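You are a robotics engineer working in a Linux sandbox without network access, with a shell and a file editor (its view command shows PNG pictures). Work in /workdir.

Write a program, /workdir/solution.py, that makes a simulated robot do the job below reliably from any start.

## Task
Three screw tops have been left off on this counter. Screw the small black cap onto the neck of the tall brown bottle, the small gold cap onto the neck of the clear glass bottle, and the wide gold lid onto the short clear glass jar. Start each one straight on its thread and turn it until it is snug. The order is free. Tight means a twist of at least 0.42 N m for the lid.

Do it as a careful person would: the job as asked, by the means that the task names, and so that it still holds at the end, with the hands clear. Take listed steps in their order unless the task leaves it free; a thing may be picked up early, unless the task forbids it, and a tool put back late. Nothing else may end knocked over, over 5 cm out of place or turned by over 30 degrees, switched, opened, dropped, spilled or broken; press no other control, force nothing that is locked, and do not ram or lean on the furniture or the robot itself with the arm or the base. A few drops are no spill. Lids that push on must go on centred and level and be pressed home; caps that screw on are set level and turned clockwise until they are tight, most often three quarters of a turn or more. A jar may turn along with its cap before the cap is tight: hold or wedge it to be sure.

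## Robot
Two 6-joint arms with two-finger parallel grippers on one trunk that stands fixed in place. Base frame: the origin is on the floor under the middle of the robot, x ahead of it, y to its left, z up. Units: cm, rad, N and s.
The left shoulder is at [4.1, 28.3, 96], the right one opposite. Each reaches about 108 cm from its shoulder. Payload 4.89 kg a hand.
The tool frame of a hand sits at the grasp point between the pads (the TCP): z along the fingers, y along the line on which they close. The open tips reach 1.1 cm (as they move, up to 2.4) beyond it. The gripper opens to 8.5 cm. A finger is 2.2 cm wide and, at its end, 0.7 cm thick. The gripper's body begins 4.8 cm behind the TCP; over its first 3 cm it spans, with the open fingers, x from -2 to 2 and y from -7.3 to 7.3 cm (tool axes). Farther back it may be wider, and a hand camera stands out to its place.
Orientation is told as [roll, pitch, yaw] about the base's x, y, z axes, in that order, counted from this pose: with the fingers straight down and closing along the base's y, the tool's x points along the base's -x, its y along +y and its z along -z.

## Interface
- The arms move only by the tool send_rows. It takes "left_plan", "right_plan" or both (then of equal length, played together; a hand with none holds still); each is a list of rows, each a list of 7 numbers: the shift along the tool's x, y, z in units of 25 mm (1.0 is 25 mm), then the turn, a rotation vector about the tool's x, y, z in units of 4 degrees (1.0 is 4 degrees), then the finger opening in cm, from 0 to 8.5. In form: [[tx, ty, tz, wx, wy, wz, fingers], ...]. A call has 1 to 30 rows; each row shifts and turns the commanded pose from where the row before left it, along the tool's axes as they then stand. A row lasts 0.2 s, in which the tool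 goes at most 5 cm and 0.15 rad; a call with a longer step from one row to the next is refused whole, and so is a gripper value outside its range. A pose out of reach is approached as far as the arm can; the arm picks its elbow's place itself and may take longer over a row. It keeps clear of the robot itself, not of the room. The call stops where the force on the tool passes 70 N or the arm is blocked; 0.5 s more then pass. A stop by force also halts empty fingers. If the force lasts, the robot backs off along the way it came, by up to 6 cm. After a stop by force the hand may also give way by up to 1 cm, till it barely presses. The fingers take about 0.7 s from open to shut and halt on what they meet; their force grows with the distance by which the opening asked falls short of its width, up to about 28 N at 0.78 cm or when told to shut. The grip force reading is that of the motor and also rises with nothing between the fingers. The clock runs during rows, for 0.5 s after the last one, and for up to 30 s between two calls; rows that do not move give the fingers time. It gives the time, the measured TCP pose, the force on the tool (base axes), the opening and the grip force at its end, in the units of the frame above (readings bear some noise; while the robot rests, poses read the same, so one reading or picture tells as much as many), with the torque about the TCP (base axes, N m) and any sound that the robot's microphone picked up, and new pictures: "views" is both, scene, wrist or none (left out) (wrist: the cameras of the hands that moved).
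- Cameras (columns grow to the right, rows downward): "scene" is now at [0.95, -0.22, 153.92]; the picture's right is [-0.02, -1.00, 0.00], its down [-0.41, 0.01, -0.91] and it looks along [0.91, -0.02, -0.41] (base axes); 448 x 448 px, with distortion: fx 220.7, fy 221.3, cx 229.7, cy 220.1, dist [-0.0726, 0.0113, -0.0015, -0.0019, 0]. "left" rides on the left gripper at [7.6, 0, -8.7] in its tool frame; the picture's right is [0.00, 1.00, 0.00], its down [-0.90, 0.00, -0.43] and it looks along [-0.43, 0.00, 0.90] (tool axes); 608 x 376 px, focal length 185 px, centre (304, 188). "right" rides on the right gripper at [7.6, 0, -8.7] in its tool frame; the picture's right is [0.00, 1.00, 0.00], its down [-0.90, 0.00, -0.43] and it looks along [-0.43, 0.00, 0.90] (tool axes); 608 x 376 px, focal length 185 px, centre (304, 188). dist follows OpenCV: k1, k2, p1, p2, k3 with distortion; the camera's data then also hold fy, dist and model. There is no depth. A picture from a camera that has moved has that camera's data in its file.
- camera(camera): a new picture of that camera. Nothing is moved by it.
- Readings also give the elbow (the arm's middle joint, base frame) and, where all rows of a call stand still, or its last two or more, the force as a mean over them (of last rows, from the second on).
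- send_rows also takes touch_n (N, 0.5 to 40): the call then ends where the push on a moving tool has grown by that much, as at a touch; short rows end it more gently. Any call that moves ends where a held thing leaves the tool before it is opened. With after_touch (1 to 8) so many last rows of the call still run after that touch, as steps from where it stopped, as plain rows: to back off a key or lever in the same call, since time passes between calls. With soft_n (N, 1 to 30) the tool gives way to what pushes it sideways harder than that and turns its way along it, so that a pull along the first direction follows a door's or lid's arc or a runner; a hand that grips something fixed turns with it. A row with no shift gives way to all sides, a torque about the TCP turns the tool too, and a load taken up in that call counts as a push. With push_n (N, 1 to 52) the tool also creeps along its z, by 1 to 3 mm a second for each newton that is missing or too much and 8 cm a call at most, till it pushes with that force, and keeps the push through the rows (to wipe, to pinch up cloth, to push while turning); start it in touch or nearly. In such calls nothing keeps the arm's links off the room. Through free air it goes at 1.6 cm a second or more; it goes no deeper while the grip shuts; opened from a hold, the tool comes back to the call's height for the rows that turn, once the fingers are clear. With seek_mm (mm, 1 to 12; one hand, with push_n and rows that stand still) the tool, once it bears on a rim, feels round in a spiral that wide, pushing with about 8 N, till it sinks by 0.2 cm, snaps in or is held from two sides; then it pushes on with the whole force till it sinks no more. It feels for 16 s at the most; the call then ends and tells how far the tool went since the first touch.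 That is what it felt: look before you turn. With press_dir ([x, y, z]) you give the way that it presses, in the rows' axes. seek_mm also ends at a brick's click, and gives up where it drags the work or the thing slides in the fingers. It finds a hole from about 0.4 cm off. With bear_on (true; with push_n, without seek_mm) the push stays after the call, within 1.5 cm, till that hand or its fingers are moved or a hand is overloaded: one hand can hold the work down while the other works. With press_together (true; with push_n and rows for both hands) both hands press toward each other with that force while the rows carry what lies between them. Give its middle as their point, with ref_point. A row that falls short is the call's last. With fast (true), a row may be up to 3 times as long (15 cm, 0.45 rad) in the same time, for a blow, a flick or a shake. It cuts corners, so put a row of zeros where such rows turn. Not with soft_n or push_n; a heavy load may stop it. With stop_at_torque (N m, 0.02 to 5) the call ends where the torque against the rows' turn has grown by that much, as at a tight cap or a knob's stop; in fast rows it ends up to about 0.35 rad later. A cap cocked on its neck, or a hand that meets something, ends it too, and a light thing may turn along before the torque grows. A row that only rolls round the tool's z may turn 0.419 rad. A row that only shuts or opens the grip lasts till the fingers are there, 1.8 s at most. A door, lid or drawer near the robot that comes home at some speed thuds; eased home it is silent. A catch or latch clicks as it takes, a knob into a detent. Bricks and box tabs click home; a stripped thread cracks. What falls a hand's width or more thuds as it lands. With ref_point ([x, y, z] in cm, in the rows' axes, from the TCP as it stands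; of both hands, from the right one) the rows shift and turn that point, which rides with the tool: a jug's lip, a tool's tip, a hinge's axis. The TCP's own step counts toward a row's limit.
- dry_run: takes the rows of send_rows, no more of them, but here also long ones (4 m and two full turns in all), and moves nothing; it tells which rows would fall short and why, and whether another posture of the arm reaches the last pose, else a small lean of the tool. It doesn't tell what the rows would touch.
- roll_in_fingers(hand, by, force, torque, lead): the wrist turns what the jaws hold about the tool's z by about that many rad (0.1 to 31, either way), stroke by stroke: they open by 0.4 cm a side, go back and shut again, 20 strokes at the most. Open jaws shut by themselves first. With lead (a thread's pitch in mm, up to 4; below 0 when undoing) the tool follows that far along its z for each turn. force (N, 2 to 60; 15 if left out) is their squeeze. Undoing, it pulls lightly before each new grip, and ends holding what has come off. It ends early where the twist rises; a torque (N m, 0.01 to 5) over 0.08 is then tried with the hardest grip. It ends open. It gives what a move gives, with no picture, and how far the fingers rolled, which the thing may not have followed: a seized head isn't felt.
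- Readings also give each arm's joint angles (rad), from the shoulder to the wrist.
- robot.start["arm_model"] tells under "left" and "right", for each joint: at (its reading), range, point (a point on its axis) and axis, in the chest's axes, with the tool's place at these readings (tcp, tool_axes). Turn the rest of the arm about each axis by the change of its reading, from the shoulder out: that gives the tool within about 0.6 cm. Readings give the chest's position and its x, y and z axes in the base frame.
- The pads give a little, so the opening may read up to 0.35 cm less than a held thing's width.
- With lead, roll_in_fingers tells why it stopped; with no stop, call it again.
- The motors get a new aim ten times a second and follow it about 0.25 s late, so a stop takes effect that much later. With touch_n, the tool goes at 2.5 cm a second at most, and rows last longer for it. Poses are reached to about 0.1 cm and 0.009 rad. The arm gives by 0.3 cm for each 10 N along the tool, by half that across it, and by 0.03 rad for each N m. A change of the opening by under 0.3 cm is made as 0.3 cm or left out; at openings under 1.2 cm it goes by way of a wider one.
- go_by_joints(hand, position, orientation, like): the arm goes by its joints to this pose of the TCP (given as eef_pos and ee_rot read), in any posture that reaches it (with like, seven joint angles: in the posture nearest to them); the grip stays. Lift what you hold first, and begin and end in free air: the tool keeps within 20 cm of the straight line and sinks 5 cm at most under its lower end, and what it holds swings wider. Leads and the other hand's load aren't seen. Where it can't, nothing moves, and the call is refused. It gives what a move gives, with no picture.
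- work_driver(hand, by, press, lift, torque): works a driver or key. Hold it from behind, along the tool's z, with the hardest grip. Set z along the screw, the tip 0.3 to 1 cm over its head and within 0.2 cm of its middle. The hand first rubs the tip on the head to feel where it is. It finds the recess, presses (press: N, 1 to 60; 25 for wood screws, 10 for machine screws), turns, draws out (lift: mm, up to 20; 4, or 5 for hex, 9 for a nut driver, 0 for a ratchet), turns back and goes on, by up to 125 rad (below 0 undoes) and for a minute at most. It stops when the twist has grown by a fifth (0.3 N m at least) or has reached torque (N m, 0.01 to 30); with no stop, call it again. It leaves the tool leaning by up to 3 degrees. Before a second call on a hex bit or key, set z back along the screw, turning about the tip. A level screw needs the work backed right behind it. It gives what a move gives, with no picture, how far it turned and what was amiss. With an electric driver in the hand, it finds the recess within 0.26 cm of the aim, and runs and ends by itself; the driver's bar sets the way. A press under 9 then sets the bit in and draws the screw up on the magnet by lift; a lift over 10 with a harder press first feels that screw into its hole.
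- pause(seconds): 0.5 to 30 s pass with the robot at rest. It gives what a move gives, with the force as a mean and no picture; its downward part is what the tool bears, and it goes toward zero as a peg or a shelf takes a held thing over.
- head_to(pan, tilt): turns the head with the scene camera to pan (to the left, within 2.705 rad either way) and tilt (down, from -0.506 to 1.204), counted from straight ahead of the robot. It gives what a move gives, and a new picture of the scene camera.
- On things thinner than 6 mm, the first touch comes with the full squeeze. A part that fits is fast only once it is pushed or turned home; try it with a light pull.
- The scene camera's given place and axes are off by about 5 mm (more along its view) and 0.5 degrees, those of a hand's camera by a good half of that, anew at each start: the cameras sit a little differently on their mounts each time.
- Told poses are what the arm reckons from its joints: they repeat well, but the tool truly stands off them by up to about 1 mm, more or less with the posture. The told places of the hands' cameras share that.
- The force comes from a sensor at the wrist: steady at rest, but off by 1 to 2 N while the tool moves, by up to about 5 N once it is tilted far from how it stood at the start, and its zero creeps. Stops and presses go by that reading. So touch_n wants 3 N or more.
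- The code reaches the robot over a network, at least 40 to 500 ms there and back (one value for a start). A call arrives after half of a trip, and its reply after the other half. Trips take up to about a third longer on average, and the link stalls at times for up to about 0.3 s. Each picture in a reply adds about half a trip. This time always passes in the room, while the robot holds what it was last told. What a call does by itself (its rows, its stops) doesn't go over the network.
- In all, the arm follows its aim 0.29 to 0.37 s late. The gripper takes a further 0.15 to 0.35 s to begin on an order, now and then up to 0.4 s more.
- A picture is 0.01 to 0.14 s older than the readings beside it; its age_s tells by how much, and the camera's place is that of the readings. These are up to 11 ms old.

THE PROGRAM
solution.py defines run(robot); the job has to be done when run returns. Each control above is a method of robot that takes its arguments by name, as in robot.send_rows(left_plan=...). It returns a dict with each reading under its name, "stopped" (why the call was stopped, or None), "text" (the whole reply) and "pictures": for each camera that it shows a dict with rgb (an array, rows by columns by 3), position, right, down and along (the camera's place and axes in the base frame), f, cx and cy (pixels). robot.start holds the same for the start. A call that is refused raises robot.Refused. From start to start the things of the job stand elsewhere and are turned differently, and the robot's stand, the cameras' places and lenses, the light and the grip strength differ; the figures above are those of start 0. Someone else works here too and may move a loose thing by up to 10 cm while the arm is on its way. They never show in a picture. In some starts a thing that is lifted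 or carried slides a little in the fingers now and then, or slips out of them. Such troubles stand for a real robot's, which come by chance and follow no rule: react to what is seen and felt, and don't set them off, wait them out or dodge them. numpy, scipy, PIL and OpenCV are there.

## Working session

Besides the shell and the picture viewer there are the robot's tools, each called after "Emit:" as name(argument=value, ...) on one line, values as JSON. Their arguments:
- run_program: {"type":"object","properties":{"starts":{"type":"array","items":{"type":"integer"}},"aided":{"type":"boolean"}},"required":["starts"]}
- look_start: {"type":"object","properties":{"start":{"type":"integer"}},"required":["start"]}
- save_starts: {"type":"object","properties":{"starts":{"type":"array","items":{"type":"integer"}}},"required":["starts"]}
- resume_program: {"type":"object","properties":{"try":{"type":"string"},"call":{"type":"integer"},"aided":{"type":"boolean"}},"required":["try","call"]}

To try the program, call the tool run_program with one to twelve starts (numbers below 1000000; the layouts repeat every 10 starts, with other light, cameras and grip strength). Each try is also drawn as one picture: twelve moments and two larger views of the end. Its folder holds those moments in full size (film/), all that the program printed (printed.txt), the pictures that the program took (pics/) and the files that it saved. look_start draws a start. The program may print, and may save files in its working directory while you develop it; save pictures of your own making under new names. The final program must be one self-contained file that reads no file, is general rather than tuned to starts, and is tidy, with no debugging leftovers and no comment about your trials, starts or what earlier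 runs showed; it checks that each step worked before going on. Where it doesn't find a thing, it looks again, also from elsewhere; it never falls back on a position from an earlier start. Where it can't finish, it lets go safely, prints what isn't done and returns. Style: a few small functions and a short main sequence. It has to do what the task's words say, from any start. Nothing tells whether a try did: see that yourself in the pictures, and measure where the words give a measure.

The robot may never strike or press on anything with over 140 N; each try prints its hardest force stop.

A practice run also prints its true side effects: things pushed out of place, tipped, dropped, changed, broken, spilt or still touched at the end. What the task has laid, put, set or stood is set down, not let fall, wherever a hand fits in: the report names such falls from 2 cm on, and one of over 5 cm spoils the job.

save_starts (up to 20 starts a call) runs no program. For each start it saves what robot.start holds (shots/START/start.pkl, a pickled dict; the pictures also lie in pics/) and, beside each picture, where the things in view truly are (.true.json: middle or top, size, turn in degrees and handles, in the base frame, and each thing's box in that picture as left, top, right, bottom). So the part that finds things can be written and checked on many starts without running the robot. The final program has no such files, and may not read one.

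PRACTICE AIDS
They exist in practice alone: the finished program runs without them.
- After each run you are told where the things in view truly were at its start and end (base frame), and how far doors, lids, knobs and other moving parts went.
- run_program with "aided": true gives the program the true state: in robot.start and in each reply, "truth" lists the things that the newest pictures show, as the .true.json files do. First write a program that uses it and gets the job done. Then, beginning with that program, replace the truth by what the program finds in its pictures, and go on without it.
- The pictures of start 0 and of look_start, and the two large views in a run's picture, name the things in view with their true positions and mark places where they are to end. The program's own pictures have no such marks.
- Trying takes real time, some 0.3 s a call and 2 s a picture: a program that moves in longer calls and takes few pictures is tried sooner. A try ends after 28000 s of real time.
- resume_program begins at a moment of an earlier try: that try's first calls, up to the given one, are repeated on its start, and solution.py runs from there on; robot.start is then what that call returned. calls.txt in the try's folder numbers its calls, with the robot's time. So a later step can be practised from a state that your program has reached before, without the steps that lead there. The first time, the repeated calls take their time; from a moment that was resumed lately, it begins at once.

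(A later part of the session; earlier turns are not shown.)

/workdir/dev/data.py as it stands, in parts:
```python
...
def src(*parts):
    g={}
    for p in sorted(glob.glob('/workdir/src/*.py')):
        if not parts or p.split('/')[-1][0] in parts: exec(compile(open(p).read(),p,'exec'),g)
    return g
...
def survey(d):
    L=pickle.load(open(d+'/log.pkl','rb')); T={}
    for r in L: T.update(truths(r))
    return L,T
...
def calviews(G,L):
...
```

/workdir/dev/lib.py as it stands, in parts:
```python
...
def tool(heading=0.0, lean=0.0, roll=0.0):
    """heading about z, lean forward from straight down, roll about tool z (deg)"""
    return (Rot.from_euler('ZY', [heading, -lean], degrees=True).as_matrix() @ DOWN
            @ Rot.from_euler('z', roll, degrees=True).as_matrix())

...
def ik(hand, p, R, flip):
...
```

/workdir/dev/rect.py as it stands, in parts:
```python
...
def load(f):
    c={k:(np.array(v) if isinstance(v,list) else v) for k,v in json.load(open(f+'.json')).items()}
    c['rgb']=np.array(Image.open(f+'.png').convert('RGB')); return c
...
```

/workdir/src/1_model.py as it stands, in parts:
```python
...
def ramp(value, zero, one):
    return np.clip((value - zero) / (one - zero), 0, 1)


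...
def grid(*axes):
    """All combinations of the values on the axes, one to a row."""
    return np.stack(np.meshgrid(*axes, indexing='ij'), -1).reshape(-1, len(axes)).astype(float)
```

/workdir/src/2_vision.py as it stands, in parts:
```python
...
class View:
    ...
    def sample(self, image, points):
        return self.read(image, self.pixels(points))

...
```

```bash
cd /workdir && cat dev/base.py dev/kin.py dev/e6.py dev/e7.py dev/data.py
```

```text
import numpy as np, cv2, pickle, json
from scipy.spatial.transform import Rotation as Rot

DOWN = np.diag([-1.0, 1.0, -1.0])

def tool(heading=0.0, lean=0.0, roll=0.0):
    """heading about z, lean forward from straight down, roll about tool z (deg)"""
    return (Rot.from_euler('ZY', [heading, -lean], degrees=True).as_matrix() @ DOWN
            @ Rot.from_euler('z', roll, degrees=True).as_matrix())

class Rig:
    def __init__(s, robot):
        s.robot = robot; s.last = robot.start; s.log = []
        s.aim = {h: s.pose(h) for h in ('left', 'right')}
        s.grip = {h: min(8.5, robot.start[h + '_finger_gap']) for h in ('left', 'right')}
    def call(s, name, **kw):
        r = getattr(s.robot, name)(**kw)
        if 'left_eef_pos' in r or 'right_eef_pos' in r:
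            s.last = {**s.last, **r}
        for h in s.aim:
            if (r.get('stopped') or name != 'send_rows' or 'push_n' in kw) and (kw.get('hand') == h or h + '_plan' in kw):
                s.aim[h] = s.pose(h)
        if r.get('pictures'):
            s.log.append(r)
        return r
    def pose(s, h):
        return np.array(s.last[h + '_eef_pos'], float), Rot.from_euler('xyz', s.last[h + '_ee_rot']).as_matrix() @ DOWN
    def rows(s, h, p, R=None, step=4.0, turn=0.14, start=None):
        p0, R0 = start or s.aim[h]
        R = R0 if R is None else R
        w = Rot.from_matrix(R0.T @ R).as_rotvec()
        d = np.array(p, float) - p0
        n = max(1, int(np.ceil(max(np.linalg.norm(d) / step, np.linalg.norm(w) / turn))))
        out = []
        for i in range(n):
            Ri = R0 @ Rot.from_rotvec(w * i / n).as_matrix()
            out.append([*map(float, Ri.T @ d / n / 2.5), *map(float, np.degrees(w / n) / 4), s.grip[h]])
        return out
    def move(s, h, p, R=None, step=4.0, turn=0.14, views='none', **kw):
        rows = s.rows(h, p, R, step, turn)
        s.aim[h] = np.array(p, float), s.aim[h][1] if R is None else R
        for i in range(0, len(rows), 30):
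            r = s.call('send_rows', **{h + '_plan': rows[i:i + 30]}, views=views if i + 30 >= len(rows) else 'none', **kw)
            if r['stopped']:
                print('stopped', r['stopped']); break
        return r
    def fingers(s, h, g, n=1, views='none'):
        s.grip[h] = g
        return s.call('send_rows', **{h + '_plan': [[0] * 6 + [g]] * n}, views=views)
    def look(s, c):
        return s.call('camera', camera=c)
    def dump(s, name='log.pkl'):
        pickle.dump(s.log, open(name, 'wb'))

SIDE = {'left': 1.0, 'right': -1.0}
UP = np.array([0.0, 0.0, 1.0])
UPPER, FORE, OFFSET, WRIST, HAND = 42.5, 39.2, 13.35, 10.0, 24.2

def ik(hand, p, R, flip):
    s = SIDE[hand]; A = np.array([6.0, 42.0 * s, 96.0])
    W = np.asarray(p, float) - HAND * R[:, 2] - A
    rho = np.hypot(W[0], W[1])
    if rho < OFFSET + 5: return None
    h = np.arctan2(W[1], W[0]) + s * np.arcsin(OFFSET / rho)
    u, v = np.array([np.cos(h), np.sin(h), 0]), np.array([-np.sin(h), np.cos(h), 0])
    q6 = np.arccos(np.clip(-s * v @ R[:, 2], -1, 1)) * (-1 if flip else 1)
    n = (R[:, 2] + s * np.cos(q6) * v) / np.sin(q6)
    phi = np.arctan2(-n @ u, -n[2])
    link = np.cos(phi) * u - np.sin(phi) * UP
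    r, z = (W - WRIST * link) @ u, (W - WRIST * link)[2]
    c = (r * r + z * z - UPPER ** 2 - FORE ** 2) / (2 * UPPER * FORE)
    if abs(c) > 1: return None
    q4 = np.arccos(c)
    q2 = np.arctan2(r, z) - np.arctan2(FORE * np.sin(q4), UPPER + FORE * c)
    q7 = s * np.arctan2(-link @ R[:, 1], -link @ R[:, 0])
    q5 = (q2 + q4 - phi + 1.33) % (2 * np.pi) - 1.33
    return np.array([-s * h, q2, 0, q4, q5, q6, q7])

def rpy(R):
    return [float(a) for a in Rot.from_matrix(R @ DOWN).as_euler('xyz')]

def tips(gap):
    return np.sqrt(5.7 ** 2 - (gap / 2 - 0.6) ** 2) - 3.3

def joints(g, h, p, R, flip):
    return g.call('go_by_joints', hand=h, position=list(map(float, p)), orientation=rpy(R), like=[float(a) for a in ik(h, p, R, flip)])

def show(g, h, tag=''):
    r = g.last
    print(tag, 't', r['clock'], h, r[h+'_eef_pos'], 'rot', r[h+'_ee_rot'], 'F', r[h+'_wrist_force'], 'T', r[h+'_ft_torque'], 'gap', r[h+'_finger_gap'], 'gf', r[h+'_grasp_force'], r['stopped'])

def extra(r):
    return [l for l in r['text'].split('\n') if not l.startswith(('left_', 'right_', 'chest', 'head pan', 'clock'))]

def truth(r, *names):
    print('   TRUTH', [t for t in r.get('truth', []) if t['name'] in names])

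def state(g, cam, *sizes):
    r = g.look(cam)
    print('   ST', [(t['name'][:5], t['centre'], t['yaw'], t['tilt'], t['foot_top_z']) for t in r['truth'] if t.get('size', [0])[0] in sizes])

def hd(a): return np.array([np.cos(np.radians(a)), np.sin(np.radians(a)), 0])
def job(g, H, S, ves, spot, cap, dcap, top, psi, gz, sizes, roll0):
    ves, spot, cap = (np.array([*a, 88.0]) for a in (ves, spot, cap))
    R = tool(psi, 84, 180); a = hd(psi)
    grasp = ves + [0, 0, gz]
    pre = grasp - 12 * a
    joints(g, H, [*(grasp - 26 * a)[:2], 116], R, True)
    g.move(H, pre + [0, 0, 12], R); g.move(H, pre, R, views='wrist')
    g.move(H, grasp, R, step=1.5, views='wrist')
    g.fingers(H, 0); show(g, H, 'grip')
    g.move(H, grasp + [0, 0, 2.5], R, step=1); show(g, H, 'lift')
    g.move(H, grasp + spot - ves + [0, 0, 2.5], R, step=2); show(g, H, 'carry')
    g.move(H, grasp + spot - ves + [0, 0, -0.4], R, step=0.3, touch_n=4); show(g, H, 'down')
    g.fingers(H, 8.5); g.move(H, grasp + spot - ves); g.fingers(H, 0); state(g, H, *sizes)
    g.grip[S] = dcap + 2
    g.move(S, [*(cap[:2] - [6, 0]), 115], tool(0, 0))
    g.move(S, cap + [0, 0, 8], tool(0, 0), views='wrist')
    g.move(S, cap + [0, 0, 0.4 + tips(dcap)], step=1.5)
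    g.fingers(S, 0, views='wrist'); show(g, S, 'grip cap')
    g.move(S, cap + [0, 0, 8], views='wrist'); show(g, S, 'lift cap')
    g.move(S, cap + [-5, 0, top + 4]); show(g, S, 'lift cap')
    g.move(S, cap + [-5, 0, top + 4], tool(psi, 0, roll0 / 2))
    g.move(S, spot + [0, 0, top + 4], tool(psi, 0, roll0), views='wrist'); show(g, S, 'above'); state(g, H, *sizes)
    g.move(S, spot + [0, 0, top + 0.5], step=0.2, touch_n=4); show(g, S, 'touch'); state(g, H, *sizes)
    for i in range(12):
        g.fingers(S, dcap + 1); g.aim[S] = g.pose(S)
        g.move(S, spot + [0, 0, top - 0.7 + tips(dcap)], tool(psi, 0, roll0))
        if i == 0: state(g, H, *sizes)
        g.fingers(S, 0)
        r = g.call('send_rows', **{S + '_plan': [[0, 0, 0, 0, 0, 1.0, 0]] * 15}, stop_at_torque=0.2, views='none'); show(g, S, 'turn'); print(extra(r)[1:]); state(g, H, *sizes)
        if r['stopped']: break
    g.fingers(S, dcap + 1); g.aim[S] = g.pose(S)
    g.move(S, spot + [0, 0, top - 0.9 + tips(dcap)], tool(psi, 0, roll0)); g.fingers(S, 0)
    for i in range(14):
        r = g.call('send_rows', **{S + '_plan': [[0, 0, 0, 0, 0, 0.5, 0]] * 2}, views='none'); print('more', r[S + '_ee_rot'][2], r[S + '_ft_torque'], r[H + '_ft_torque'][2], extra(r)[1:], end=''); state(g, H, *sizes)
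    g.fingers(S, dcap + 2); g.aim[S] = g.pose(S)
    g.move(S, spot + [0, 0, top + 4])
    g.move(S, [60, 25 * SIDE[S], 118], tool(psi, 0, roll0 / 2)); g.move(S, [60, 30 * SIDE[S], 118], tool(0, 0))
    g.move(H, grasp + spot - ves + [0, 0, 2.5], R, step=1)
    g.move(H, grasp + [0, 0, 2.5], R, step=2)
    g.move(H, grasp + [0, 0, -0.4], R, step=0.3, touch_n=4)
    g.fingers(H, 8.5); g.move(H, pre); g.move(H, pre + [0, 0, 12]); g.move(H, [60, 30 * SIDE[H], 118])
    joints(g, H, [60, 30 * SIDE[H], 118], tool(0, 0), False)
def run(robot):
    g = Rig(robot)
    g.move('right', [60, -30, 120])
    job(g, 'left', 'right', (82.1, -14.8), (79, -8), (82, -23), 4.0, 12.8, -40, 6.3, (4.0, 6.6), -190)
    job(g, 'right', 'left', (94.7, 9.5), (78, 10), (82, 18), 3.4, 18.8, 30, 9, (3.4, 6.2), 110)
    g.dump()

def run(robot):
    g = Rig(robot)
    g.move('right', [62, -40, 122], tool(0, 25))
    g.move('left', [71, 38, 118], tool(0, 25), views='wrist')
    g.move('left', [71, 13, 118], tool(0, 25), views='wrist')
    g.move('left', [80, 26, 122], tool(-15, 20), views='wrist')
    g.move('left', [62, 40, 122], tool(0, 25))
    g.move('right', [71, -38, 118], tool(0, 25), views='wrist')
    g.move('right', [71, -13, 118], tool(0, 25), views='wrist')
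    g.move('right', [80, -26, 122], tool(15, 20), views='wrist')
    g.dump()
import pickle, glob, sys, time, numpy as np
np.set_printoptions(precision=2, suppress=True, linewidth=200)
def src(*parts):
    g={}
    for p in sorted(glob.glob('/workdir/src/*.py')):
        if not parts or p.split('/')[-1][0] in parts: exec(compile(open(p).read(),p,'exec'),g)
    return g
SIZE={6.2:'brown bottle',6.6:'clear bottle',8.0:'jar',3.4:'black cap',4.0:'gold cap',6.8:'gold lid'}
def truths(r):
    T={}
    for t in r.get('truth',[]):
        if t['name'] in ('lid','almond oil bottle','gift bottle','empty salt jar'):
            T[SIZE[t['size'][0]]]=np.array([*t['centre'][:2],t['foot_top_z'][0]])
    return T
def survey(d):
    L=pickle.load(open(d+'/log.pkl','rb')); T={}
    for r in L: T.update(truths(r))
    return L,T
from scipy.spatial.transform import Rotation
def pose(r,h): return np.array(r[h+'_eef_pos']), Rotation.from_euler('xyz',r[h+'_ee_rot']).as_matrix()@np.diag([-1.,1,-1])
def calviews(G,L):
    V=[]; M={}
    for h in ('left','right'):
        rs=[r for r in L if h in r['pictures']]
        vs=[G['View'](r['pictures'][h]) for r in rs]
        M[h],ok=G['calibrate'](vs,*pose(rs[-1],h))
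        if not ok: print('CAL BAD',h,M[h])
        for v in vs: v.remount(M[h])
        V+=vs
    return V,M
```

View /workdir/start0/pics/000_scene.png

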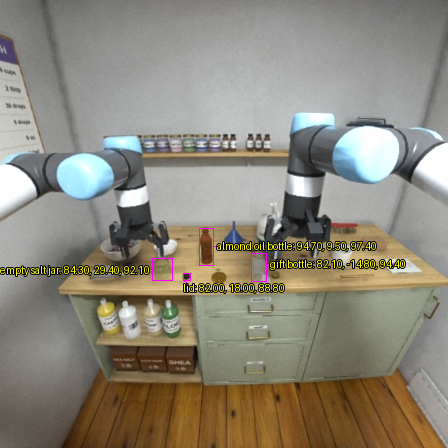

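```bash
cd /workdir && ls runs runs/009_start20 runs/009_start20/pics && cat dev/mont.py dev/rect.py dev/t.py dev/calib.py dev/e4.py dev/e5.py; nproc; free -g
```

```text
runs:
002_start0
003_start0
004_start0
005_start0
006_start0
007_start0
008_start0
009_start20
009_start21
009_start22
009_start23
009_start24
009_start25
009_start26
009_start27
009_start28
009_start29

runs/009_start20:
calls.txt
film
film.png
log.pkl
pics
printed.txt
solution.py

runs/009_start20/pics:
000_left.json
000_left.png
000_right.json
000_right.png
000_scene.json
000_scene.png
002_left.json
002_left.png
004_left.json
004_left.png
005_left.json
005_left.png
008_right.json
008_right.png
009_right.json
009_right.png
011_right.json
011_right.png
import sys
from PIL import Image, ImageDraw
def mont(files, out, cols=2, scale=1.5, crop=None):
    ims=[Image.open(f).convert('RGB') for f in files]
    if crop: ims=[i.crop(crop) for i in ims]
    ims=[i.resize((int(i.width*scale),int(i.height*scale)),Image.LANCZOS) for i in ims]
    w=max(i.width for i in ims); h=max(i.height for i in ims)
    W=Image.new('RGB',(cols*w,((len(ims)+cols-1)//cols)*h))
    for k,i in enumerate(ims):
        W.paste(i,((k%cols)*w,(k//cols)*h)); ImageDraw.Draw(W).text(((k%cols)*w+3,(k//cols)*h+3),'/'.join(files[k].split('/')[-3::2]),fill=(255,255,0))
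    W.save(out)
if __name__=='__main__':
    crop=None; a=sys.argv[1:]
    if a[2].startswith('c='): crop=tuple(map(int,a.pop(2)[2:].split(',')))
    mont(a[2:], 'dev/m.png', int(a[0]), float(a[1]), crop)
from lib import *
from PIL import Image
def load(f):
    c={k:(np.array(v) if isinstance(v,list) else v) for k,v in json.load(open(f+'.json')).items()}
    c['rgb']=np.array(Image.open(f+'.png').convert('RGB')); return c
def proj(c,P):
    d=np.asarray(P,float)-c['position']; z=d@c['along']
    return np.stack([c['cx']+c['f']*(d@c['right'])/z, c['cy']+c['f']*(d@c['down'])/z],-1)
def plane(c,o,a,b,ra,rb,s=30):
    A,B=np.meshgrid(np.arange(ra[0],ra[1],1/s),np.arange(rb[1],rb[0],-1/s))
    uv=proj(c,np.array(o)+A[...,None]*np.array(a)+B[...,None]*np.array(b)).astype(np.float32)-0.5
    im=cv2.remap(c['rgb'],uv[...,0],uv[...,1],cv2.INTER_CUBIC)
    for x in range(int(ra[0]),int(ra[1])):
        for y in range(int(rb[0]),int(rb[1])+1):
            cv2.circle(im,(int((x-ra[0])*s),int((rb[1]-y)*s)),2 if x%5==0 and y%5==0 else 1,(255,0,0) if x==0 or y==0 else (0,0,255),-1)
    return im
if __name__=='__main__':
    P='../runs/003_start0/pics/'
    ims=[]
    for f,o in (('004_left',(84.3,29.4,88)),('013_right',(82.1,-14.8,88)),('015_right',(94.7,9.5,88))):
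        c=load(P+f); ims.append(plane(c,o,c['right'],[0,0,1],(-6,6),(-2,21),40))
    top=np.hstack(ims)
    c=load(P+'006_right'); R=tool(0,85,180)
    h=plane(c,(74,29.4,93),R[:,2],R[:,0],(-32,4),(-8,16),40)
    Image.fromarray(np.vstack([top,h])).save('m.png')
from data import *
G=src('1','2'); globals().update(G)
rows={}
for d in sorted(glob.glob('../runs/009*')):
    L,T=survey(d); V,M=calviews(G,L)
    for th in [*TOP_OF,*TOP_OF.values()]:
        f=search(V,th,np.arange(66,114,.8),np.arange(-60,56,.8))
        oth=[x for x in f if np.linalg.norm(x[0]-T[th.name])>3][0]
        g,_=fit(V,th,T[th.name],.8,.8)
        rows.setdefault(th.name,[]).append(' '.join(map(str,(d[-2:],(f[0][0]-T[th.name])[:2],'%.2f %.2f'%f[0][1:],'| next %.2f %.2f'%oth[1:],g-T[th.name]))))
for k,v in rows.items(): print(k); print('\n'.join(v))
from data import *
globals().update(src('1','2'))
DOWN=np.diag([-1.,1,-1])
def pose(r,h): return np.array(r[h+'_eef_pos']), Rotation.from_euler('xyz',r[h+'_ee_rot']).as_matrix()@DOWN
class Adj:
    def __init__(s,r):
        s.h=list(r['pictures'])[0]; s.v=View(r['pictures'][s.h]); s.p,s.R=pose(r,s.h); s.p0=s.v.place.copy(); s.a0=s.v.axes.copy()
    def set(s,x):
        s.v.place=s.p0+s.R@x[:3]
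        s.v.axes=s.a0@(s.R@Rotation.from_rotvec(np.radians(x[3:6])).as_matrix()@s.R.T).T
        return s.v
if __name__=='__main__':
    out={}
    for d in sorted(glob.glob('../runs/009*')):
        L,T=survey(d)
        for h in ('left','right'):
            A=[Adj(r) for r in L if h in r['pictures']]
            obs=[]
            for a in A:
                for th in [CLEAR,JAR,*TOP_OF.values()]:
                    f,s=fit([a.v],th,T[th.name],1.5)
                    z=(th.ring[1] if th.ring else th.height*.5)*UP
                    uv=a.v.pixels(f+z)
                    if s>(0.2 if th.ring else 0.38) and 25<uv[0]<583: obs.append((a,T[th.name]+z,uv))
            def res(x): return np.concatenate([a.set(x).pixels(P)-uv for a,P,uv in obs]+[x[:3]*.5,x[3:]*.5])
            r=optimize.least_squares(res,np.zeros(6),loss='soft_l1',f_scale=.4)
            r3=optimize.least_squares(lambda x:res(np.r_[x,0,0,0]),np.zeros(3),loss='soft_l1',f_scale=.4)
            print(d[-2:],h,len(obs),r.x,'%.2f'%np.median(abs(r.fun)),r3.x,'%.2f'%np.median(abs(r3.fun)))
            out[d,h]=r.x
    pickle.dump(out,open('calib.pkl','wb'))

def run(robot):
    g = Rig(robot)
    jar = np.array([84.3, 29.4, 88]); lid = np.array([81, 3, 88.0]); spot = np.array([78.5, 0, 88.0])
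    # lid
    g.move('right', lid + [-3, -3, 20], tool(0, 0))
    g.move('right', lid + [0, 0, 6], tool(0, 0), views='wrist')
    g.move('right', lid + [0, 0, 0.35 + tips(6.8)], step=1.5, touch_n=8); show(g, 'right', 'at lid')
    g.fingers('right', 0, views='wrist'); show(g, 'right', 'grip lid')
    g.move('right', lid + [0, 0, 6], views='wrist'); show(g, 'right', 'lift'); truth(g.last, 'lid')
    g.move('right', [70, -14, 115])
    # jar
    R = tool(-20, 77, 180)
    joints(g, 'left', [62, 34, 112], R, True)
    a = np.array([np.cos(np.radians(-20)), np.sin(np.radians(-20)), 0])
    grasp = jar + [0, 0, 4.4] - 0.4 * a
    g.move('left', grasp - 8 * a + [0, 0, 2], R, views='wrist')
    g.move('left', grasp - 6 * a, R); show(g, 'left', 'pre')
    g.move('left', grasp, R, step=1, views='wrist'); show(g, 'left', 'at jar'); truth(g.last, 'empty salt jar')
    g.fingers('left', 0, views='wrist'); show(g, 'left', 'grip'); truth(g.last, 'empty salt jar')
    g.move('left', grasp + [0, 0, 2.5], R, step=1); show(g, 'left', 'lift')
    g.move('left', grasp + spot - jar + [0, 0, 2.5], R, step=2); show(g, 'left', 'carry')
    r = g.move('left', grasp + spot - jar + [0, 0, -0.4], R, step=0.3, touch_n=4, views='both'); show(g, 'left', 'down'); print(extra(r)); truth(g.last, 'empty salt jar')
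    Rs = tool(-20 + 180 - 360, 0) if False else tool(-20, 0, 0)
    for roll in (180, 170, 150, 90, -170, -150, -90):
        print(roll, ik('right', spot + [0, 0, 12], tool(-20, 0, roll), False))
    g.dump()

def run(robot):
    g = Rig(robot); g.grip = dict(left=0, right=0)
    jar = np.array([78.35, 0.05, 88.0])
    for i in range(9):
        g.fingers('right', 7.8); g.aim['right'] = g.pose('right')
        g.move('right', jar + [0, 0, 9.1], tool(-20, 0, -200))
        g.fingers('right', 0); show(g, 'right', 'regrip')
        r = g.call('send_rows', right_plan=[[0, 0, 0, 0, 0, 1.0, 0]] * 15, stop_at_torque=0.5, views='none'); show(g, 'right', 'turn'); show(g, 'left'); print(extra(r)); state(g, 'left', 6.8, 8.0)
        if r['stopped']: break
    for i in range(6):
        r = g.call('send_rows', right_plan=[[0, 0, 0, 0, 0, 0.25, 0]] * 2, views='none'); show(g, 'right', 'more'); show(g, 'left'); print(extra(r)); state(g, 'left', 6.8, 8.0)
    g.dump()
2
               total        used        free      shared  buff/cache   available
Mem:               3           0           3           0           0           3
Swap:              0           0           0
```

```bash
cd /workdir && python dev/mont.py 2 1.3 runs/009_start24/pics/00[245]_left.png runs/009_start24/pics/0{08,09,11}_right.png
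```

```text
(no output)
```

View /workdir/dev/m.png

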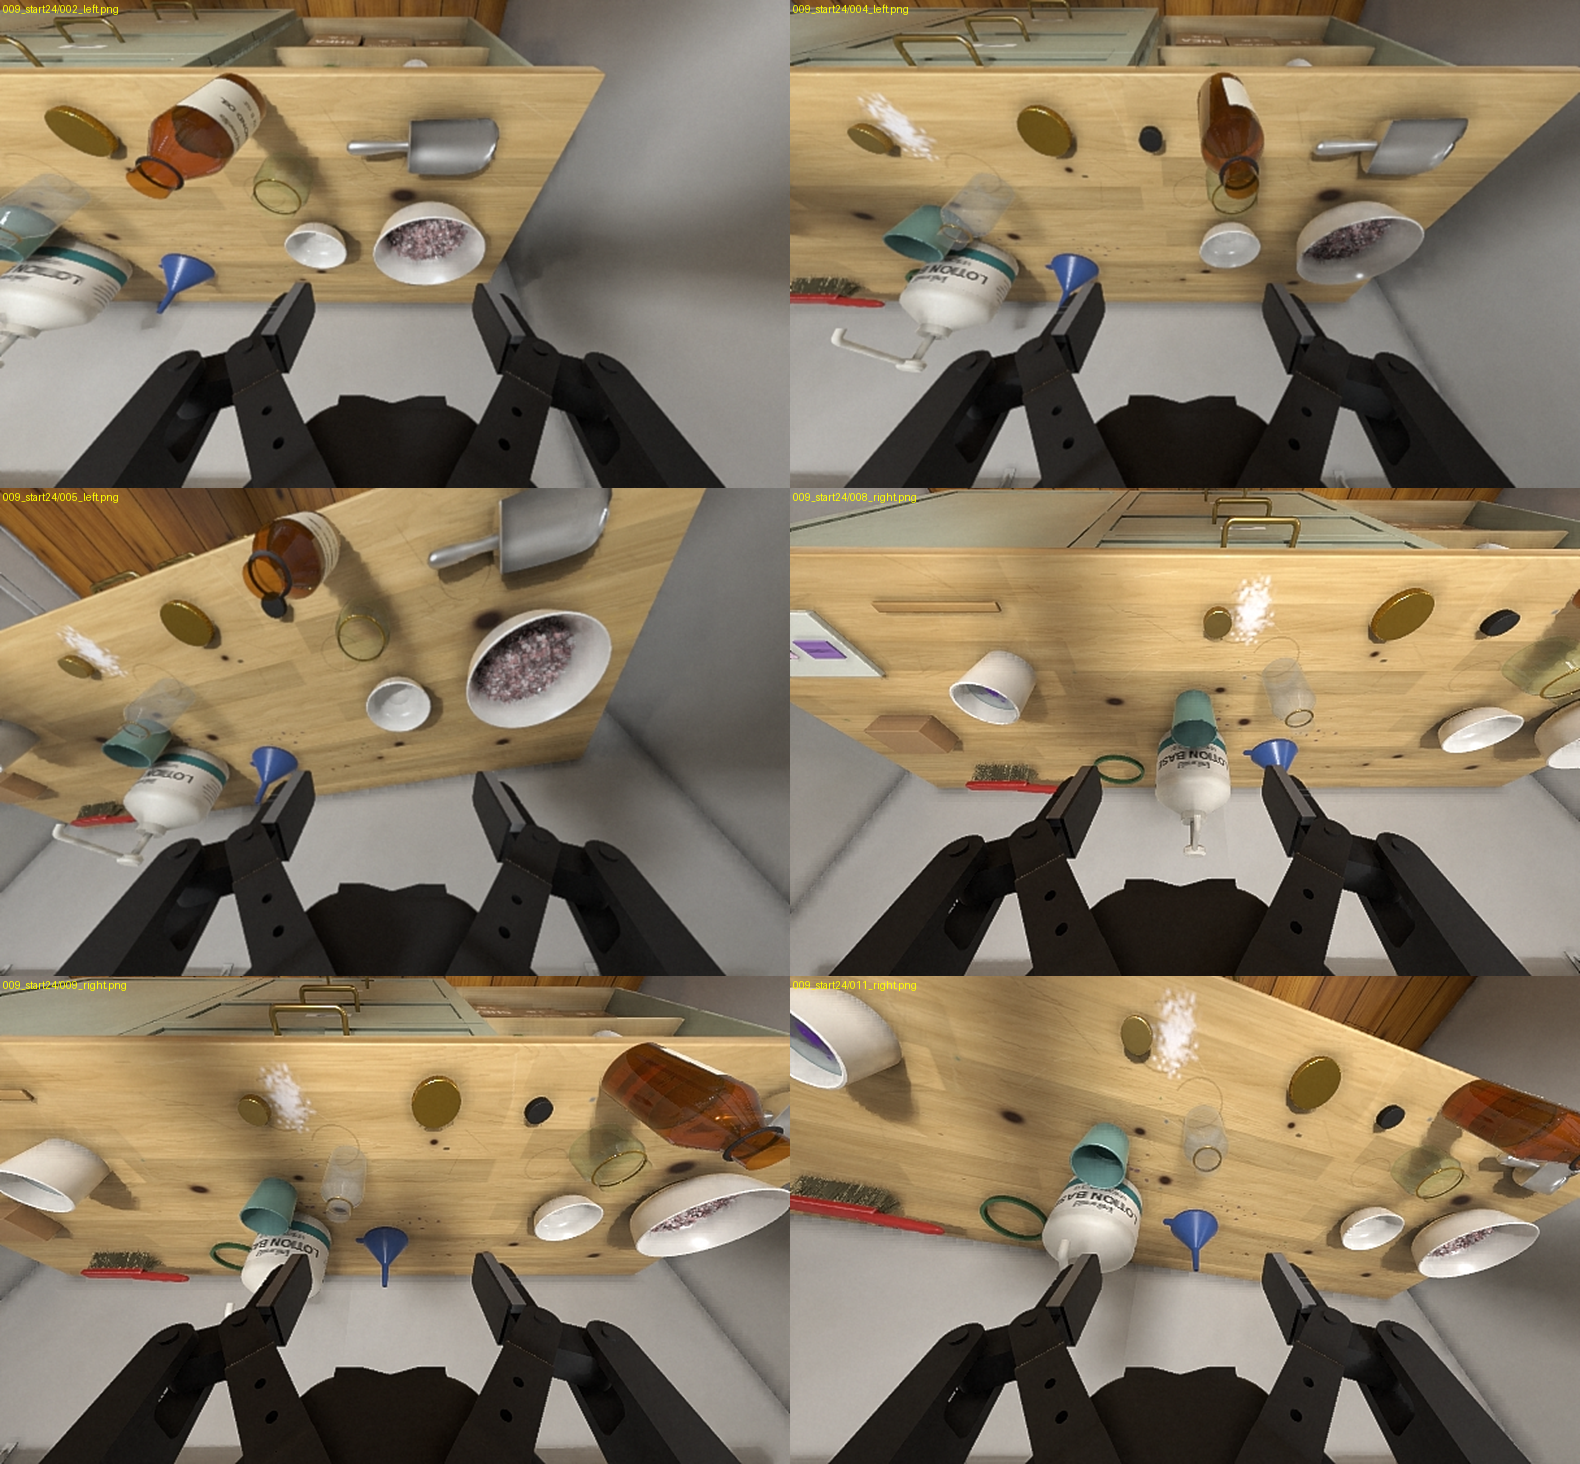

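```bash
cd /workdir && python - <<'E'
import pickle
s=pickle.load(open('shots/0/start.pkl','rb'))
print(s.keys())
m=s['arm_model']['left']
for k,v in m.items():
    if isinstance(v,list) and isinstance(v[0],dict):
        for j in v: print(j)
    else: print(k,v)
E
grep -h -i -E "seek|stopp|sank|sink" runs/00[5-8]_start0/printed.txt | cut -c1-300 | sort | uniq | head -20
```

```text
dict_keys(['stopped', 'text', 'clock', 'left_eef_pos', 'left_ee_rot', 'left_wrist_force', 'left_ft_torque', 'left_finger_gap', 'left_grasp_force', 'left_joint angles', 'left_elbow', 'right_eef_pos', 'right_ee_rot', 'right_wrist_force', 'right_ft_torque', 'right_finger_gap', 'right_grasp_force', 'right_joint angles', 'right_elbow', 'chest position', 'chest axes', 'head pan, tilt', 'pictures', 'arm_model'])
at [0.13771, -0.01955, 0.0, 1.4186, 1.39906, 1.57132, 0.13753]
range [[-2.96706, 2.96706], [-1.65806, 1.95477], [0.0, 0.0], [0.03491, 2.86234], [-1.15192, 4.76475], [-2.96706, 2.96706], [-3.05433, 3.05433]]
point [[6.0, 42.0, 0.0], [4.11, 28.33, 0.0], [4.11, 28.33, 0.0], [5.08, 41.42, 42.49], [43.34, 36.12, 49.19], [41.6, 23.54, 49.19], [51.5, 22.17, 39.19]]
axis [[0.0, 0.0, -1.0], [0.1372, 0.9905, 0.0], [0.0, 0.0, 0.0], [0.1372, 0.9905, 0.0], [-0.1372, -0.9905, 0.0], [0.9905, -0.1372, 0.0], [-0.0001, -0.0005, 1.0]]
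slides [False, False, False, False, False, False, False]
tcp [51.5, 22.18, 24.99]
tool_axes [[-1.0, 0.0, -0.0001], [0.0, 1.0, 0.0005], [0.0001, 0.0005, -1.0]]
 t 105.2 left [78.21, 0.07, 92.41] rot [-0.063, 1.333, 2.699] F [-1.4, -0.3, 1.8] T [0.0, 0.17, 0.56] gap 7.85 gf 25.8 stopped in row 4 (right hand): the torque grew by the amount asked; the commanded pose is now the measured one
 t 87.6 left [78.25, 0.02, 92.38] rot [-0.028, 1.335, 2.76] F [-1.9, -1.3, 2.6] T [0.04, 0.23, 0.95] gap 7.85 gf 25.6 stopped in row 3 (right hand): the torque grew by the amount asked; the commanded pose is now the measured one
["left joints allow a turn about the tool's z of: [2.967, -2.967]", "stopped in row 11 (left hand): the force on the tool changed by as much as was asked; the commanded pose now lies on the row's line, as far along as the tool got"]
["right joints allow a turn about the tool's z of: [5.585, -0.349]", 'stopped in row 3 (right hand): the torque grew by the amount asked; the commanded pose is now the measured one']
["right joints allow a turn about the tool's z of: [5.585, -0.349]", 'stopped in row 4 (right hand): the torque grew by the amount asked; the commanded pose is now the measured one']
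["right joints allow a turn about the tool's z of: [5.76, -0.175]", 'the right tool went since the first touch: [0.09, -0.21, 0.02]', 'stopped in row 3 (right hand): it sank and bears again, or is held from two sides; the commanded pose is now the measured one']
['stopped in row 4 (left hand): the torque grew by the amount asked; the commanded pose is now the measured one']
['stopped in row 4 (right hand): the torque grew by the amount asked; the commanded pose is now the measured one']
down t 166.8 right [78.01, 9.93, 99.58] rot [0.072, 1.466, -2.547] F [1.9, 2.2, -1.0] T [0.13, -0.35, -0.2] gap 6.12 gf 26.9 stopped in row 3 (right hand): the force on the tool changed by as much as was asked; the commanded pose now lies on the row's line, as far along as the tool got
down t 20.7 left [78.98, -8.07, 94.29] rot [0.035, 1.463, 2.478] F [-1.1, -1.7, 2.3] T [0.23, 0.18, 0.32] gap 6.53 gf 27.7 stopped in row 10 (left hand): the force on the tool changed by as much as was asked; the commanded pose now lies on the row's line, as far along as the tool got
down t 34.2 left [78.18, 0.2, 92.36] rot [0.0, 1.343, 2.789] F [-1.7, -1.8, 3.2] T [0.24, 0.28, 0.34] gap 7.85 gf 25.6 stopped in row 11 (left hand): the force on the tool changed by as much as was asked; the commanded pose now lies on the row's line, as far along as the tool got
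seek t 56.2 right [78.36, -0.03, 96.89] rot [-0.007, 0.002, 3.133] F [0.3, 0.3, 0.1] T [0.02, -0.01, 0.01] gap 6.72 gf 28.1 stopped in row 3 (right hand): it sank and bears again, or is held from two sides; the commanded pose is now the measured one
stopped stopped in row 10 (left hand): the force on the tool changed by as much as was asked; the commanded pose now lies on the row's line, as far along as the tool got
stopped stopped in row 10 (right hand): the force on the tool changed by as much as was asked; the commanded pose now lies on the row's line, as far along as the tool got
stopped stopped in row 11 (left hand): the force on the tool changed by as much as was asked; the commanded pose now lies on the row's line, as far along as the tool got
stopped stopped in row 12 (right hand): the force on the tool changed by as much as was asked; the commanded pose now lies on the row's line, as far along as the tool got
stopped stopped in row 14 (right hand): the force on the tool changed by as much as was asked; the commanded pose now lies on the row's line, as far along as the tool got
stopped stopped in row 3 (right hand): the force on the tool changed by as much as was asked; the commanded pose now lies on the row's line, as far along as the tool got
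stopped stopped in row 9 (left hand): the force on the tool changed by as much as was asked; the commanded pose now lies on the row's line, as far along as the tool got
touch t 191.3 left [77.92, 10.01, 109.67] rot [0.0, 0.0, -1.398] F [0.5, 0.3, 0.7] T [-0.03, 0.05, 0.03] gap 3.31 gf 27.8 stopped in row 9 (left hand): the force on the tool changed by as much as was asked; the commanded pose now lies on the row's line, as far along as the tool got
```

```bash
cd /workdir/dev && cat > t.py <<'E'
from data import *
G=src('1','2'); globals().update(G)
import matplotlib
E
python -c "import matplotlib; print(matplotlib.__version__)"; python -c "import skimage" ; python -c "import scipy,numpy,cv2,sys; print(scipy.__version__,numpy.__version__,cv2.__version__,sys.version)"
cat > t.py <<'E'
from data import *
G=src('1','2'); globals().update(G)
from PIL import Image
ims=[]
for d in sorted(glob.glob('../runs/009*'))[:10:2]:
    L,T=survey(d); V,M=calviews(G,L)
    xs,ys,zs=np.arange(60,116.),np.arange(-70,71.),np.arange(0,13.)
    P=grid(xs,ys,zs+COUNTER)
    W=[]
    for v in V:
        light,red,blue=np.moveaxis(v.tones,-1,0)
        wood=(ramp(abs(red),.12,.07)*ramp(abs(blue),.16,.09)*ramp(light,-1.2,-.8)).astype(np.float32)
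        W.append(v.sample(wood,P).reshape(len(xs),len(ys),len(zs)))
    W=np.array(W)
    free=np.nan_to_num(W).max(0)>.5
    h=np.where(~free,zs,-1).max(-1)
    prof=np.nanmedian(np.nanmean(W[:,:,30:110,0],0),1)
    print(d[-2:],prof[:22])
    im=cv2.applyColorMap(np.uint8((h+1)*19),cv2.COLORMAP_JET)[::-1,::-1,::-1]
    ims.append(cv2.resize(im,None,fx=5,fy=5,interpolation=0))
Image.fromarray(np.vstack(ims)).save('m.png')
E
python t.py 2>&1 | grep -v -i warn
```

```text
1.16.1 2.3.5 4.12.0 3.13.15 (main, Aug  5 2026, 12:25:43) [GCC 15.3.0]
  prof=np.nanmedian(np.nanmean(W[:,:,30:110,0],0),1)
20 [0.   0.   0.   0.   0.   0.   0.33 0.32 0.17 0.16 0.23 0.09 0.01 0.42 1.   1.   1.   1.   1.   1.   1.   1.  ]
22 [0.   0.   0.   0.   0.   0.   0.5  0.5  0.37 0.35 0.25 0.14 0.03 0.56 1.   1.   1.   1.   1.   1.   1.   1.  ]
24 [0.   0.   0.   0.   0.4  0.45 0.23 0.26 0.2  0.81 1.   1.   1.   0.8  0.67 0.67 0.67 0.78 0.8  0.83 0.83 0.99]
26 [0.   0.   0.   0.   0.   0.   0.   0.26 0.49 0.35 0.17 0.18 0.2  0.2  0.18 0.2  0.18 0.2  0.69 0.92 1.   1.  ]
28 [0.   0.   0.   0.   0.   0.03 0.43 0.29 0.06 0.2  0.2  0.11 0.06 0.39 0.83 1.   1.   1.   1.   1.   1.   1.  ]Traceback (most recent call last):
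  File "<string>", line 1, in <module>
    import matplotlib; print(matplotlib.__version__)
    ^^^^^^^^^^^^^^^^^
ModuleNotFoundError: No module named 'matplotlib'
Traceback (most recent call last):
  File "<string>", line 1, in <module>
    import skimage
ModuleNotFoundError: No module named 'skimage'
```

View /workdir/dev/m.png

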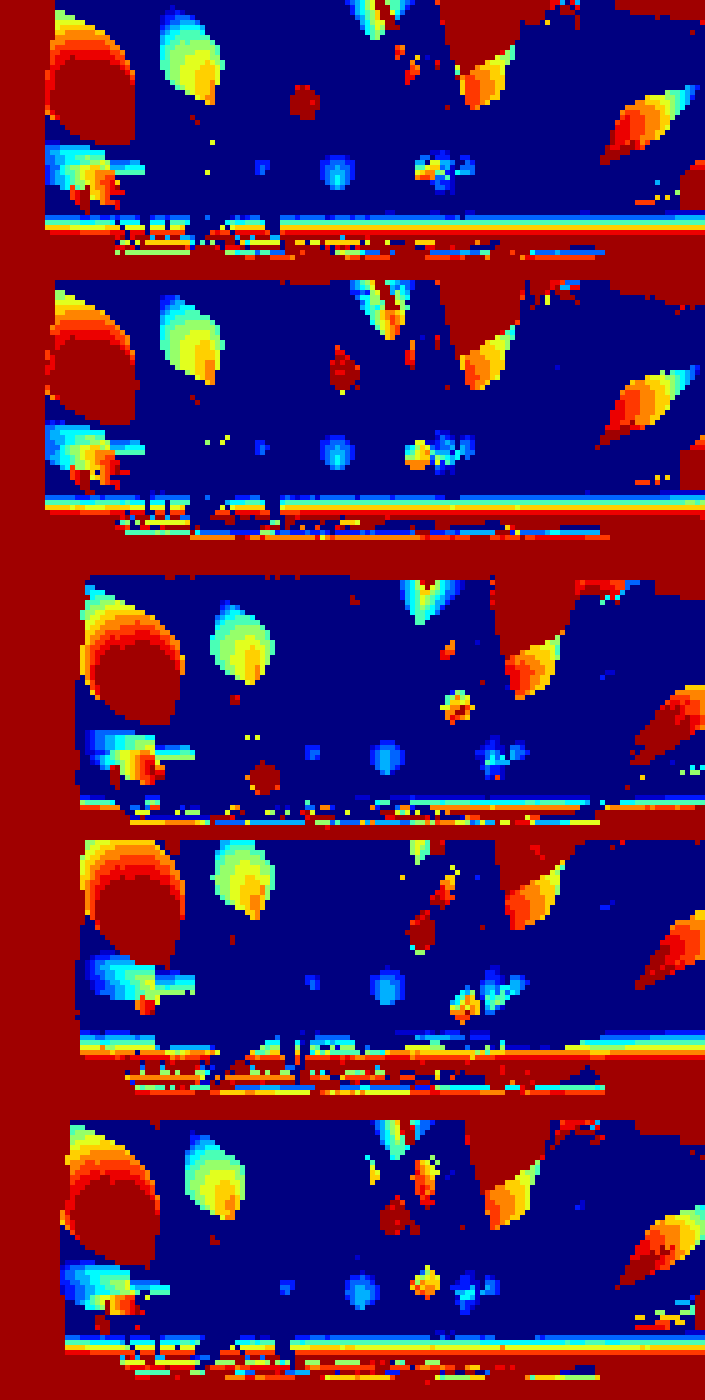

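```bash
cd /workdir && cat > src/1_model.py <<'E'
"""Screws three loose tops onto their bottles and jar.

One hand takes a vessel from the side and stands it where the other hand reaches it from above.
That hand sets the top on and turns it tight; then the vessel goes back to its place.
Lengths are in cm and angles in degrees, in the robot's base frame unless told otherwise.
"""
from dataclasses import dataclass, replace

import cv2
import numpy as np
from scipy import ndimage, optimize, sparse
from scipy.spatial.transform import Rotation

COUNTER = 88.0
UP = np.array([0.0, 0.0, 1.0])
OPEN = 8.5


class Trouble(Exception):
    """A step did not work out; the hands let go and the counter is looked over again."""


@dataclass(frozen=True)
class Thing:
    """A round thing with its outline as (radius, height) pairs.

    A vessel also has a ring round its neck (radius, height), a top, and a grip from the side
    (height, distance short of its axis, lean of the hand).
    """
    name: str
    colour: str
    profile: tuple
    ring: tuple = None
    top: 'Thing' = None
    grip: tuple = None

    @property
    def radius(self):
        return self.profile[0][0]

    @property
    def height(self):
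        return self.profile[-1][1]


VESSELS = (
    Thing('brown bottle', 'brown', ((3.03, 0), (3.03, 12.3), (1.37, 16.6), (1.37, 18.8)), (1.55, 17.05),
          Thing('black cap', 'black', ((1.7, 0), (1.7, 1.6))), (9.0, 0.1, 89)),
    Thing('clear bottle', 'milky', ((3.3, 0), (3.3, 8.1), (1.65, 10.6), (1.65, 12.8)), (1.85, 11.05),
          Thing('gold cap', 'gold', ((2.0, 0), (2.0, 1.6))), (6.3, 0.1, 84)),
    Thing('jar', 'greenish', ((4.0, 0), (4.0, 4.9), (3.1, 6.5), (3.1, 8.3)), (3.28, 6.65),
          Thing('gold lid', 'gold', ((3.4, 0), (3.4, 1.5))), (4.4, 0.4, 77)),
)


def ramp(value, zero, one):
    return np.clip((value - zero) / (one - zero), 0, 1)


def level(heading):
    """The level unit vectors at the headings."""
    angle = np.radians(heading)
    return np.stack([np.cos(angle), np.sin(angle), np.zeros_like(angle)], -1)


def apart(points, other):
    """The level distances between points."""
    return np.hypot(points[..., 0] - other[..., 0], points[..., 1] - other[..., 1])


def circle(radius, height, count=36):
    return radius * level(np.arange(count) * 360 / count) + height * UP


def grid(*axes):
    """All combinations of the values on the axes, one to a row."""
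    return np.stack(np.meshgrid(*axes, indexing='ij'), -1).reshape(-1, len(axes)).astype(float)
E
cat > src/2_arm.py <<'E'


# ---------------------------------------------------------------- the shape and reach of the arms

SIDE = {'left': 1.0, 'right': -1.0}
OTHER = {'left': 'right', 'right': 'left'}
SHOULDER = {hand: np.array([6.0, 42.0 * side, 96.0]) for hand, side in SIDE.items()}
UPPER_ARM, FOREARM, WRIST_OFFSET, WRIST, HAND = 42.5, 39.2, 13.35, 10.0, 24.2
FINGERS_DOWN = np.diag([-1.0, 1.0, -1.0])
ROLL_LIMIT = 166


def pose(tcp, heading, lean, roll):
    """Tool poses as x, y, z, heading, lean from straight down, and roll about the fingers."""
    return np.stack(np.broadcast_arrays(*np.moveaxis(np.asarray(tcp, float), -1, 0), heading, lean, roll), -1)


def shifted(poses, shift):
    return poses + pose(shift, 0, 0, 0)


def sideways(poses):
    """Whether the poses are for a grip from the side, for which the wrist is flipped over."""
    return poses[..., 4] > 55


def tool_axes(poses):
    turns = Rotation.from_euler('ZYZ', poses.reshape(-1, 6)[:, 3:] * [1, -1, -1], degrees=True)
    return (turns.as_matrix() @ FINGERS_DOWN).reshape(poses.shape[:-1] + (3, 3))


def swing(hand, wrist):
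    """The heading of the arm's plane with the wrist at these points."""
    x, y, _ = np.moveaxis(wrist - SHOULDER[hand], -1, 0)
    return np.degrees(np.arctan2(y, x) + SIDE[hand] * np.arcsin(WRIST_OFFSET / np.maximum(np.hypot(x, y), 20)))


def posture(hand, poses):
    """The joint angles (rad), the stretch that the arm has left, and points along its wrist and forearm."""
    side, axes = SIDE[hand], tool_axes(poses)
    wrist = poses[..., :3] - HAND * axes[..., 2]
    heading = swing(hand, wrist)
    out, across = level(heading), level(heading + 90)
    twist = np.arccos(-side * np.sum(across * axes[..., 2], -1) * 0.9999) * np.where(sideways(poses), -1, 1)
    link = np.cross(axes[..., 2], across) / np.sin(twist)[..., None]
    knuckle = wrist - WRIST * link
    end = knuckle + WRIST_OFFSET * side * across
    far, high = np.sum((end - SHOULDER[hand]) * out, -1), end[..., 2] - SHOULDER[hand][2]
    bend = np.arccos(np.clip((far ** 2 + high ** 2 - UPPER_ARM ** 2 - FOREARM ** 2) / (2 * UPPER_ARM * FOREARM), -1, 1))
    tilt = np.arctan2(far, high) - np.arctan2(FOREARM * np.sin(bend), UPPER_ARM + FOREARM * np.cos(bend))
    elbow = SHOULDER[hand] + UPPER_ARM * (np.sin(tilt)[..., None] * out + np.cos(tilt)[..., None] * UP)
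    pitch = tilt + bend + np.arctan2(link[..., 2], np.sum(link * out, -1))
    roll = side * np.arctan2(-np.sum(link * axes[..., 1], -1), -np.sum(link * axes[..., 0], -1))
    joints = np.stack([-side * np.radians(heading), tilt, 0 * tilt, bend, pitch, twist, roll], -1)
    points = [wrist, knuckle, (knuckle + end) / 2, *np.linspace(end, elbow, 5)[:3]]
    return joints, UPPER_ARM + FOREARM - np.hypot(far, high), np.stack(points, -2)


def finger_reach(gap):
    """How far the fingertips stand beyond the TCP at an opening."""
    return np.sqrt(5.7 ** 2 - (gap / 2 - 0.6) ** 2) - 3.3


def body(hand, poses, gap):
    """Spheres (x, y, z, radius) that cover the hand, the wrist and the forearm."""
    knuckle = 3.7 + 0.2 * gap
    fingers = [(0, y * side, z, radius) for side in (1, -1) for y, z, radius in (
        (gap / 2 + 0.2, finger_reach(gap) - 1, 1.1), (gap / 2 + 1, -2.2, 1.5), (knuckle, -5, 2.0), (knuckle - 0.5, -7.5, 2.0))]
    rest = [(0, 0, -8, 3.2), (0, 0, -12, 4.1), (0, 0, -16, 4.1), (0, 0, -20, 4.1), (0, 0, -29, 4.1),
            (-3.6, 0, -10, 2.3), (5.2, 0, -10, 1.6), (8.2, 0, -9.8, 2.1)]
    local = np.array(fingers + rest)
    centres = poses[..., None, :3] + local[:, :3] @ np.swapaxes(tool_axes(poses), -1, -2)
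    centres = np.concatenate([centres, posture(hand, poses)[2]], -2)
    radii = np.r_[local[:, 3], 4.5, 5.0, 5.0, 5.5, 4.5, 4.5]
    return np.concatenate([centres, np.broadcast_to(radii[:, None], centres.shape[:-1] + (1,))], -1)


def pointing_down(hand, tcp, roll):
    """The pose with the fingers as nearly straight down as the arm's reach allows."""
    poses = pose(tcp, swing(hand, tcp), np.arange(0, 31, 5), roll)
    return poses[min(np.sum(posture(hand, poses)[1] < 1.5), len(poses) - 1)]


def resting(hand, from_side=False):
    """The pose in which a hand waits, high and in front of the counter."""
    return pose([60, 40 * SIDE[hand], 120], 0, *((85, 180) if from_side else (0, 0)))


def between(way, shift=2.0, turn=8.0):
    """Poses along a way, at most so many cm and degrees apart; the first is left out."""
    steps = []
    for start, end in zip(way, way[1:]):
        change = end - start
        count = max(np.linalg.norm(change[:3]) / shift, (abs(change[3] - change[5]) + abs(change[4])) / turn,
                    abs(change[3]) / turn, 1)
        steps.extend(np.linspace(start, end, int(np.ceil(count)) + 1)[1:])
    return np.array(steps)
E
git mv 2>/dev/null; mv src/2_vision.py src/3_vision.py
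cd dev && python - <<'E'
from data import *
G=src('1','2'); globals().update(G)
import lib
for h,p in (('left',pose([80,10,100],-10,20,40)),('right',pose([94.7,9.5,97],30,84,180)),('left',pose([84,29,92.4],-20,77,180)),('right',pose([101.8,.4,97],24,89,180)),('right',pose([78,0,97],swing('right',np.array([78,0,97])),0,-120)),('left',resting('left',True))):
    j,s,pts=posture(h,p); print(j,s); print(lib.ik(h,p[:3],lib.tool(*p[3:]),p[4]>55)); assert np.allclose(tool_axes(p),lib.tool(*p[3:]))
print(pts)
E
```

```text
[ 0.25  0.61  0.    1.25  2.21  1.6  -0.63] 15.495784760661167
[ 0.25  0.61  0.    1.25  2.21  1.6  -0.63]
[ 0.36  1.18  0.    0.46 -0.04 -1.4  -0.02] 2.135051317473355
[ 0.36  1.18  0.    0.46 -0.04 -1.4  -0.02]
[-0.15  0.63  0.    1.56  0.36 -1.08 -0.12] 23.555531618250654
[-0.15  0.63  0.    1.56  0.36 -1.08 -0.12]
[ 0.25  1.26  0.    0.35  0.02 -1.4  -0.  ] 1.2545621482279472
[ 0.25  1.26  0.    0.35  0.02 -1.4  -0.  ]
[ 0.37  0.89  0.    0.71  1.61  1.57 -2.09] 5.154298960885356
[ 0.37  0.89  0.    0.71  1.61  1.57 -2.09]
[-0.4  -0.26 -0.    1.96  0.03 -1.18 -0.04] 36.18669093377341
[-0.4  -0.26  0.    1.96  0.03 -1.18 -0.04]
[[ 35.89  40.   122.11]
 [ 36.76  40.36 132.06]
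 [ 34.19  46.52 132.06]
 [ 31.63  52.68 132.06]
 [ 22.65  48.94 133.3 ]
 [ 13.68  45.2  134.54]]
```

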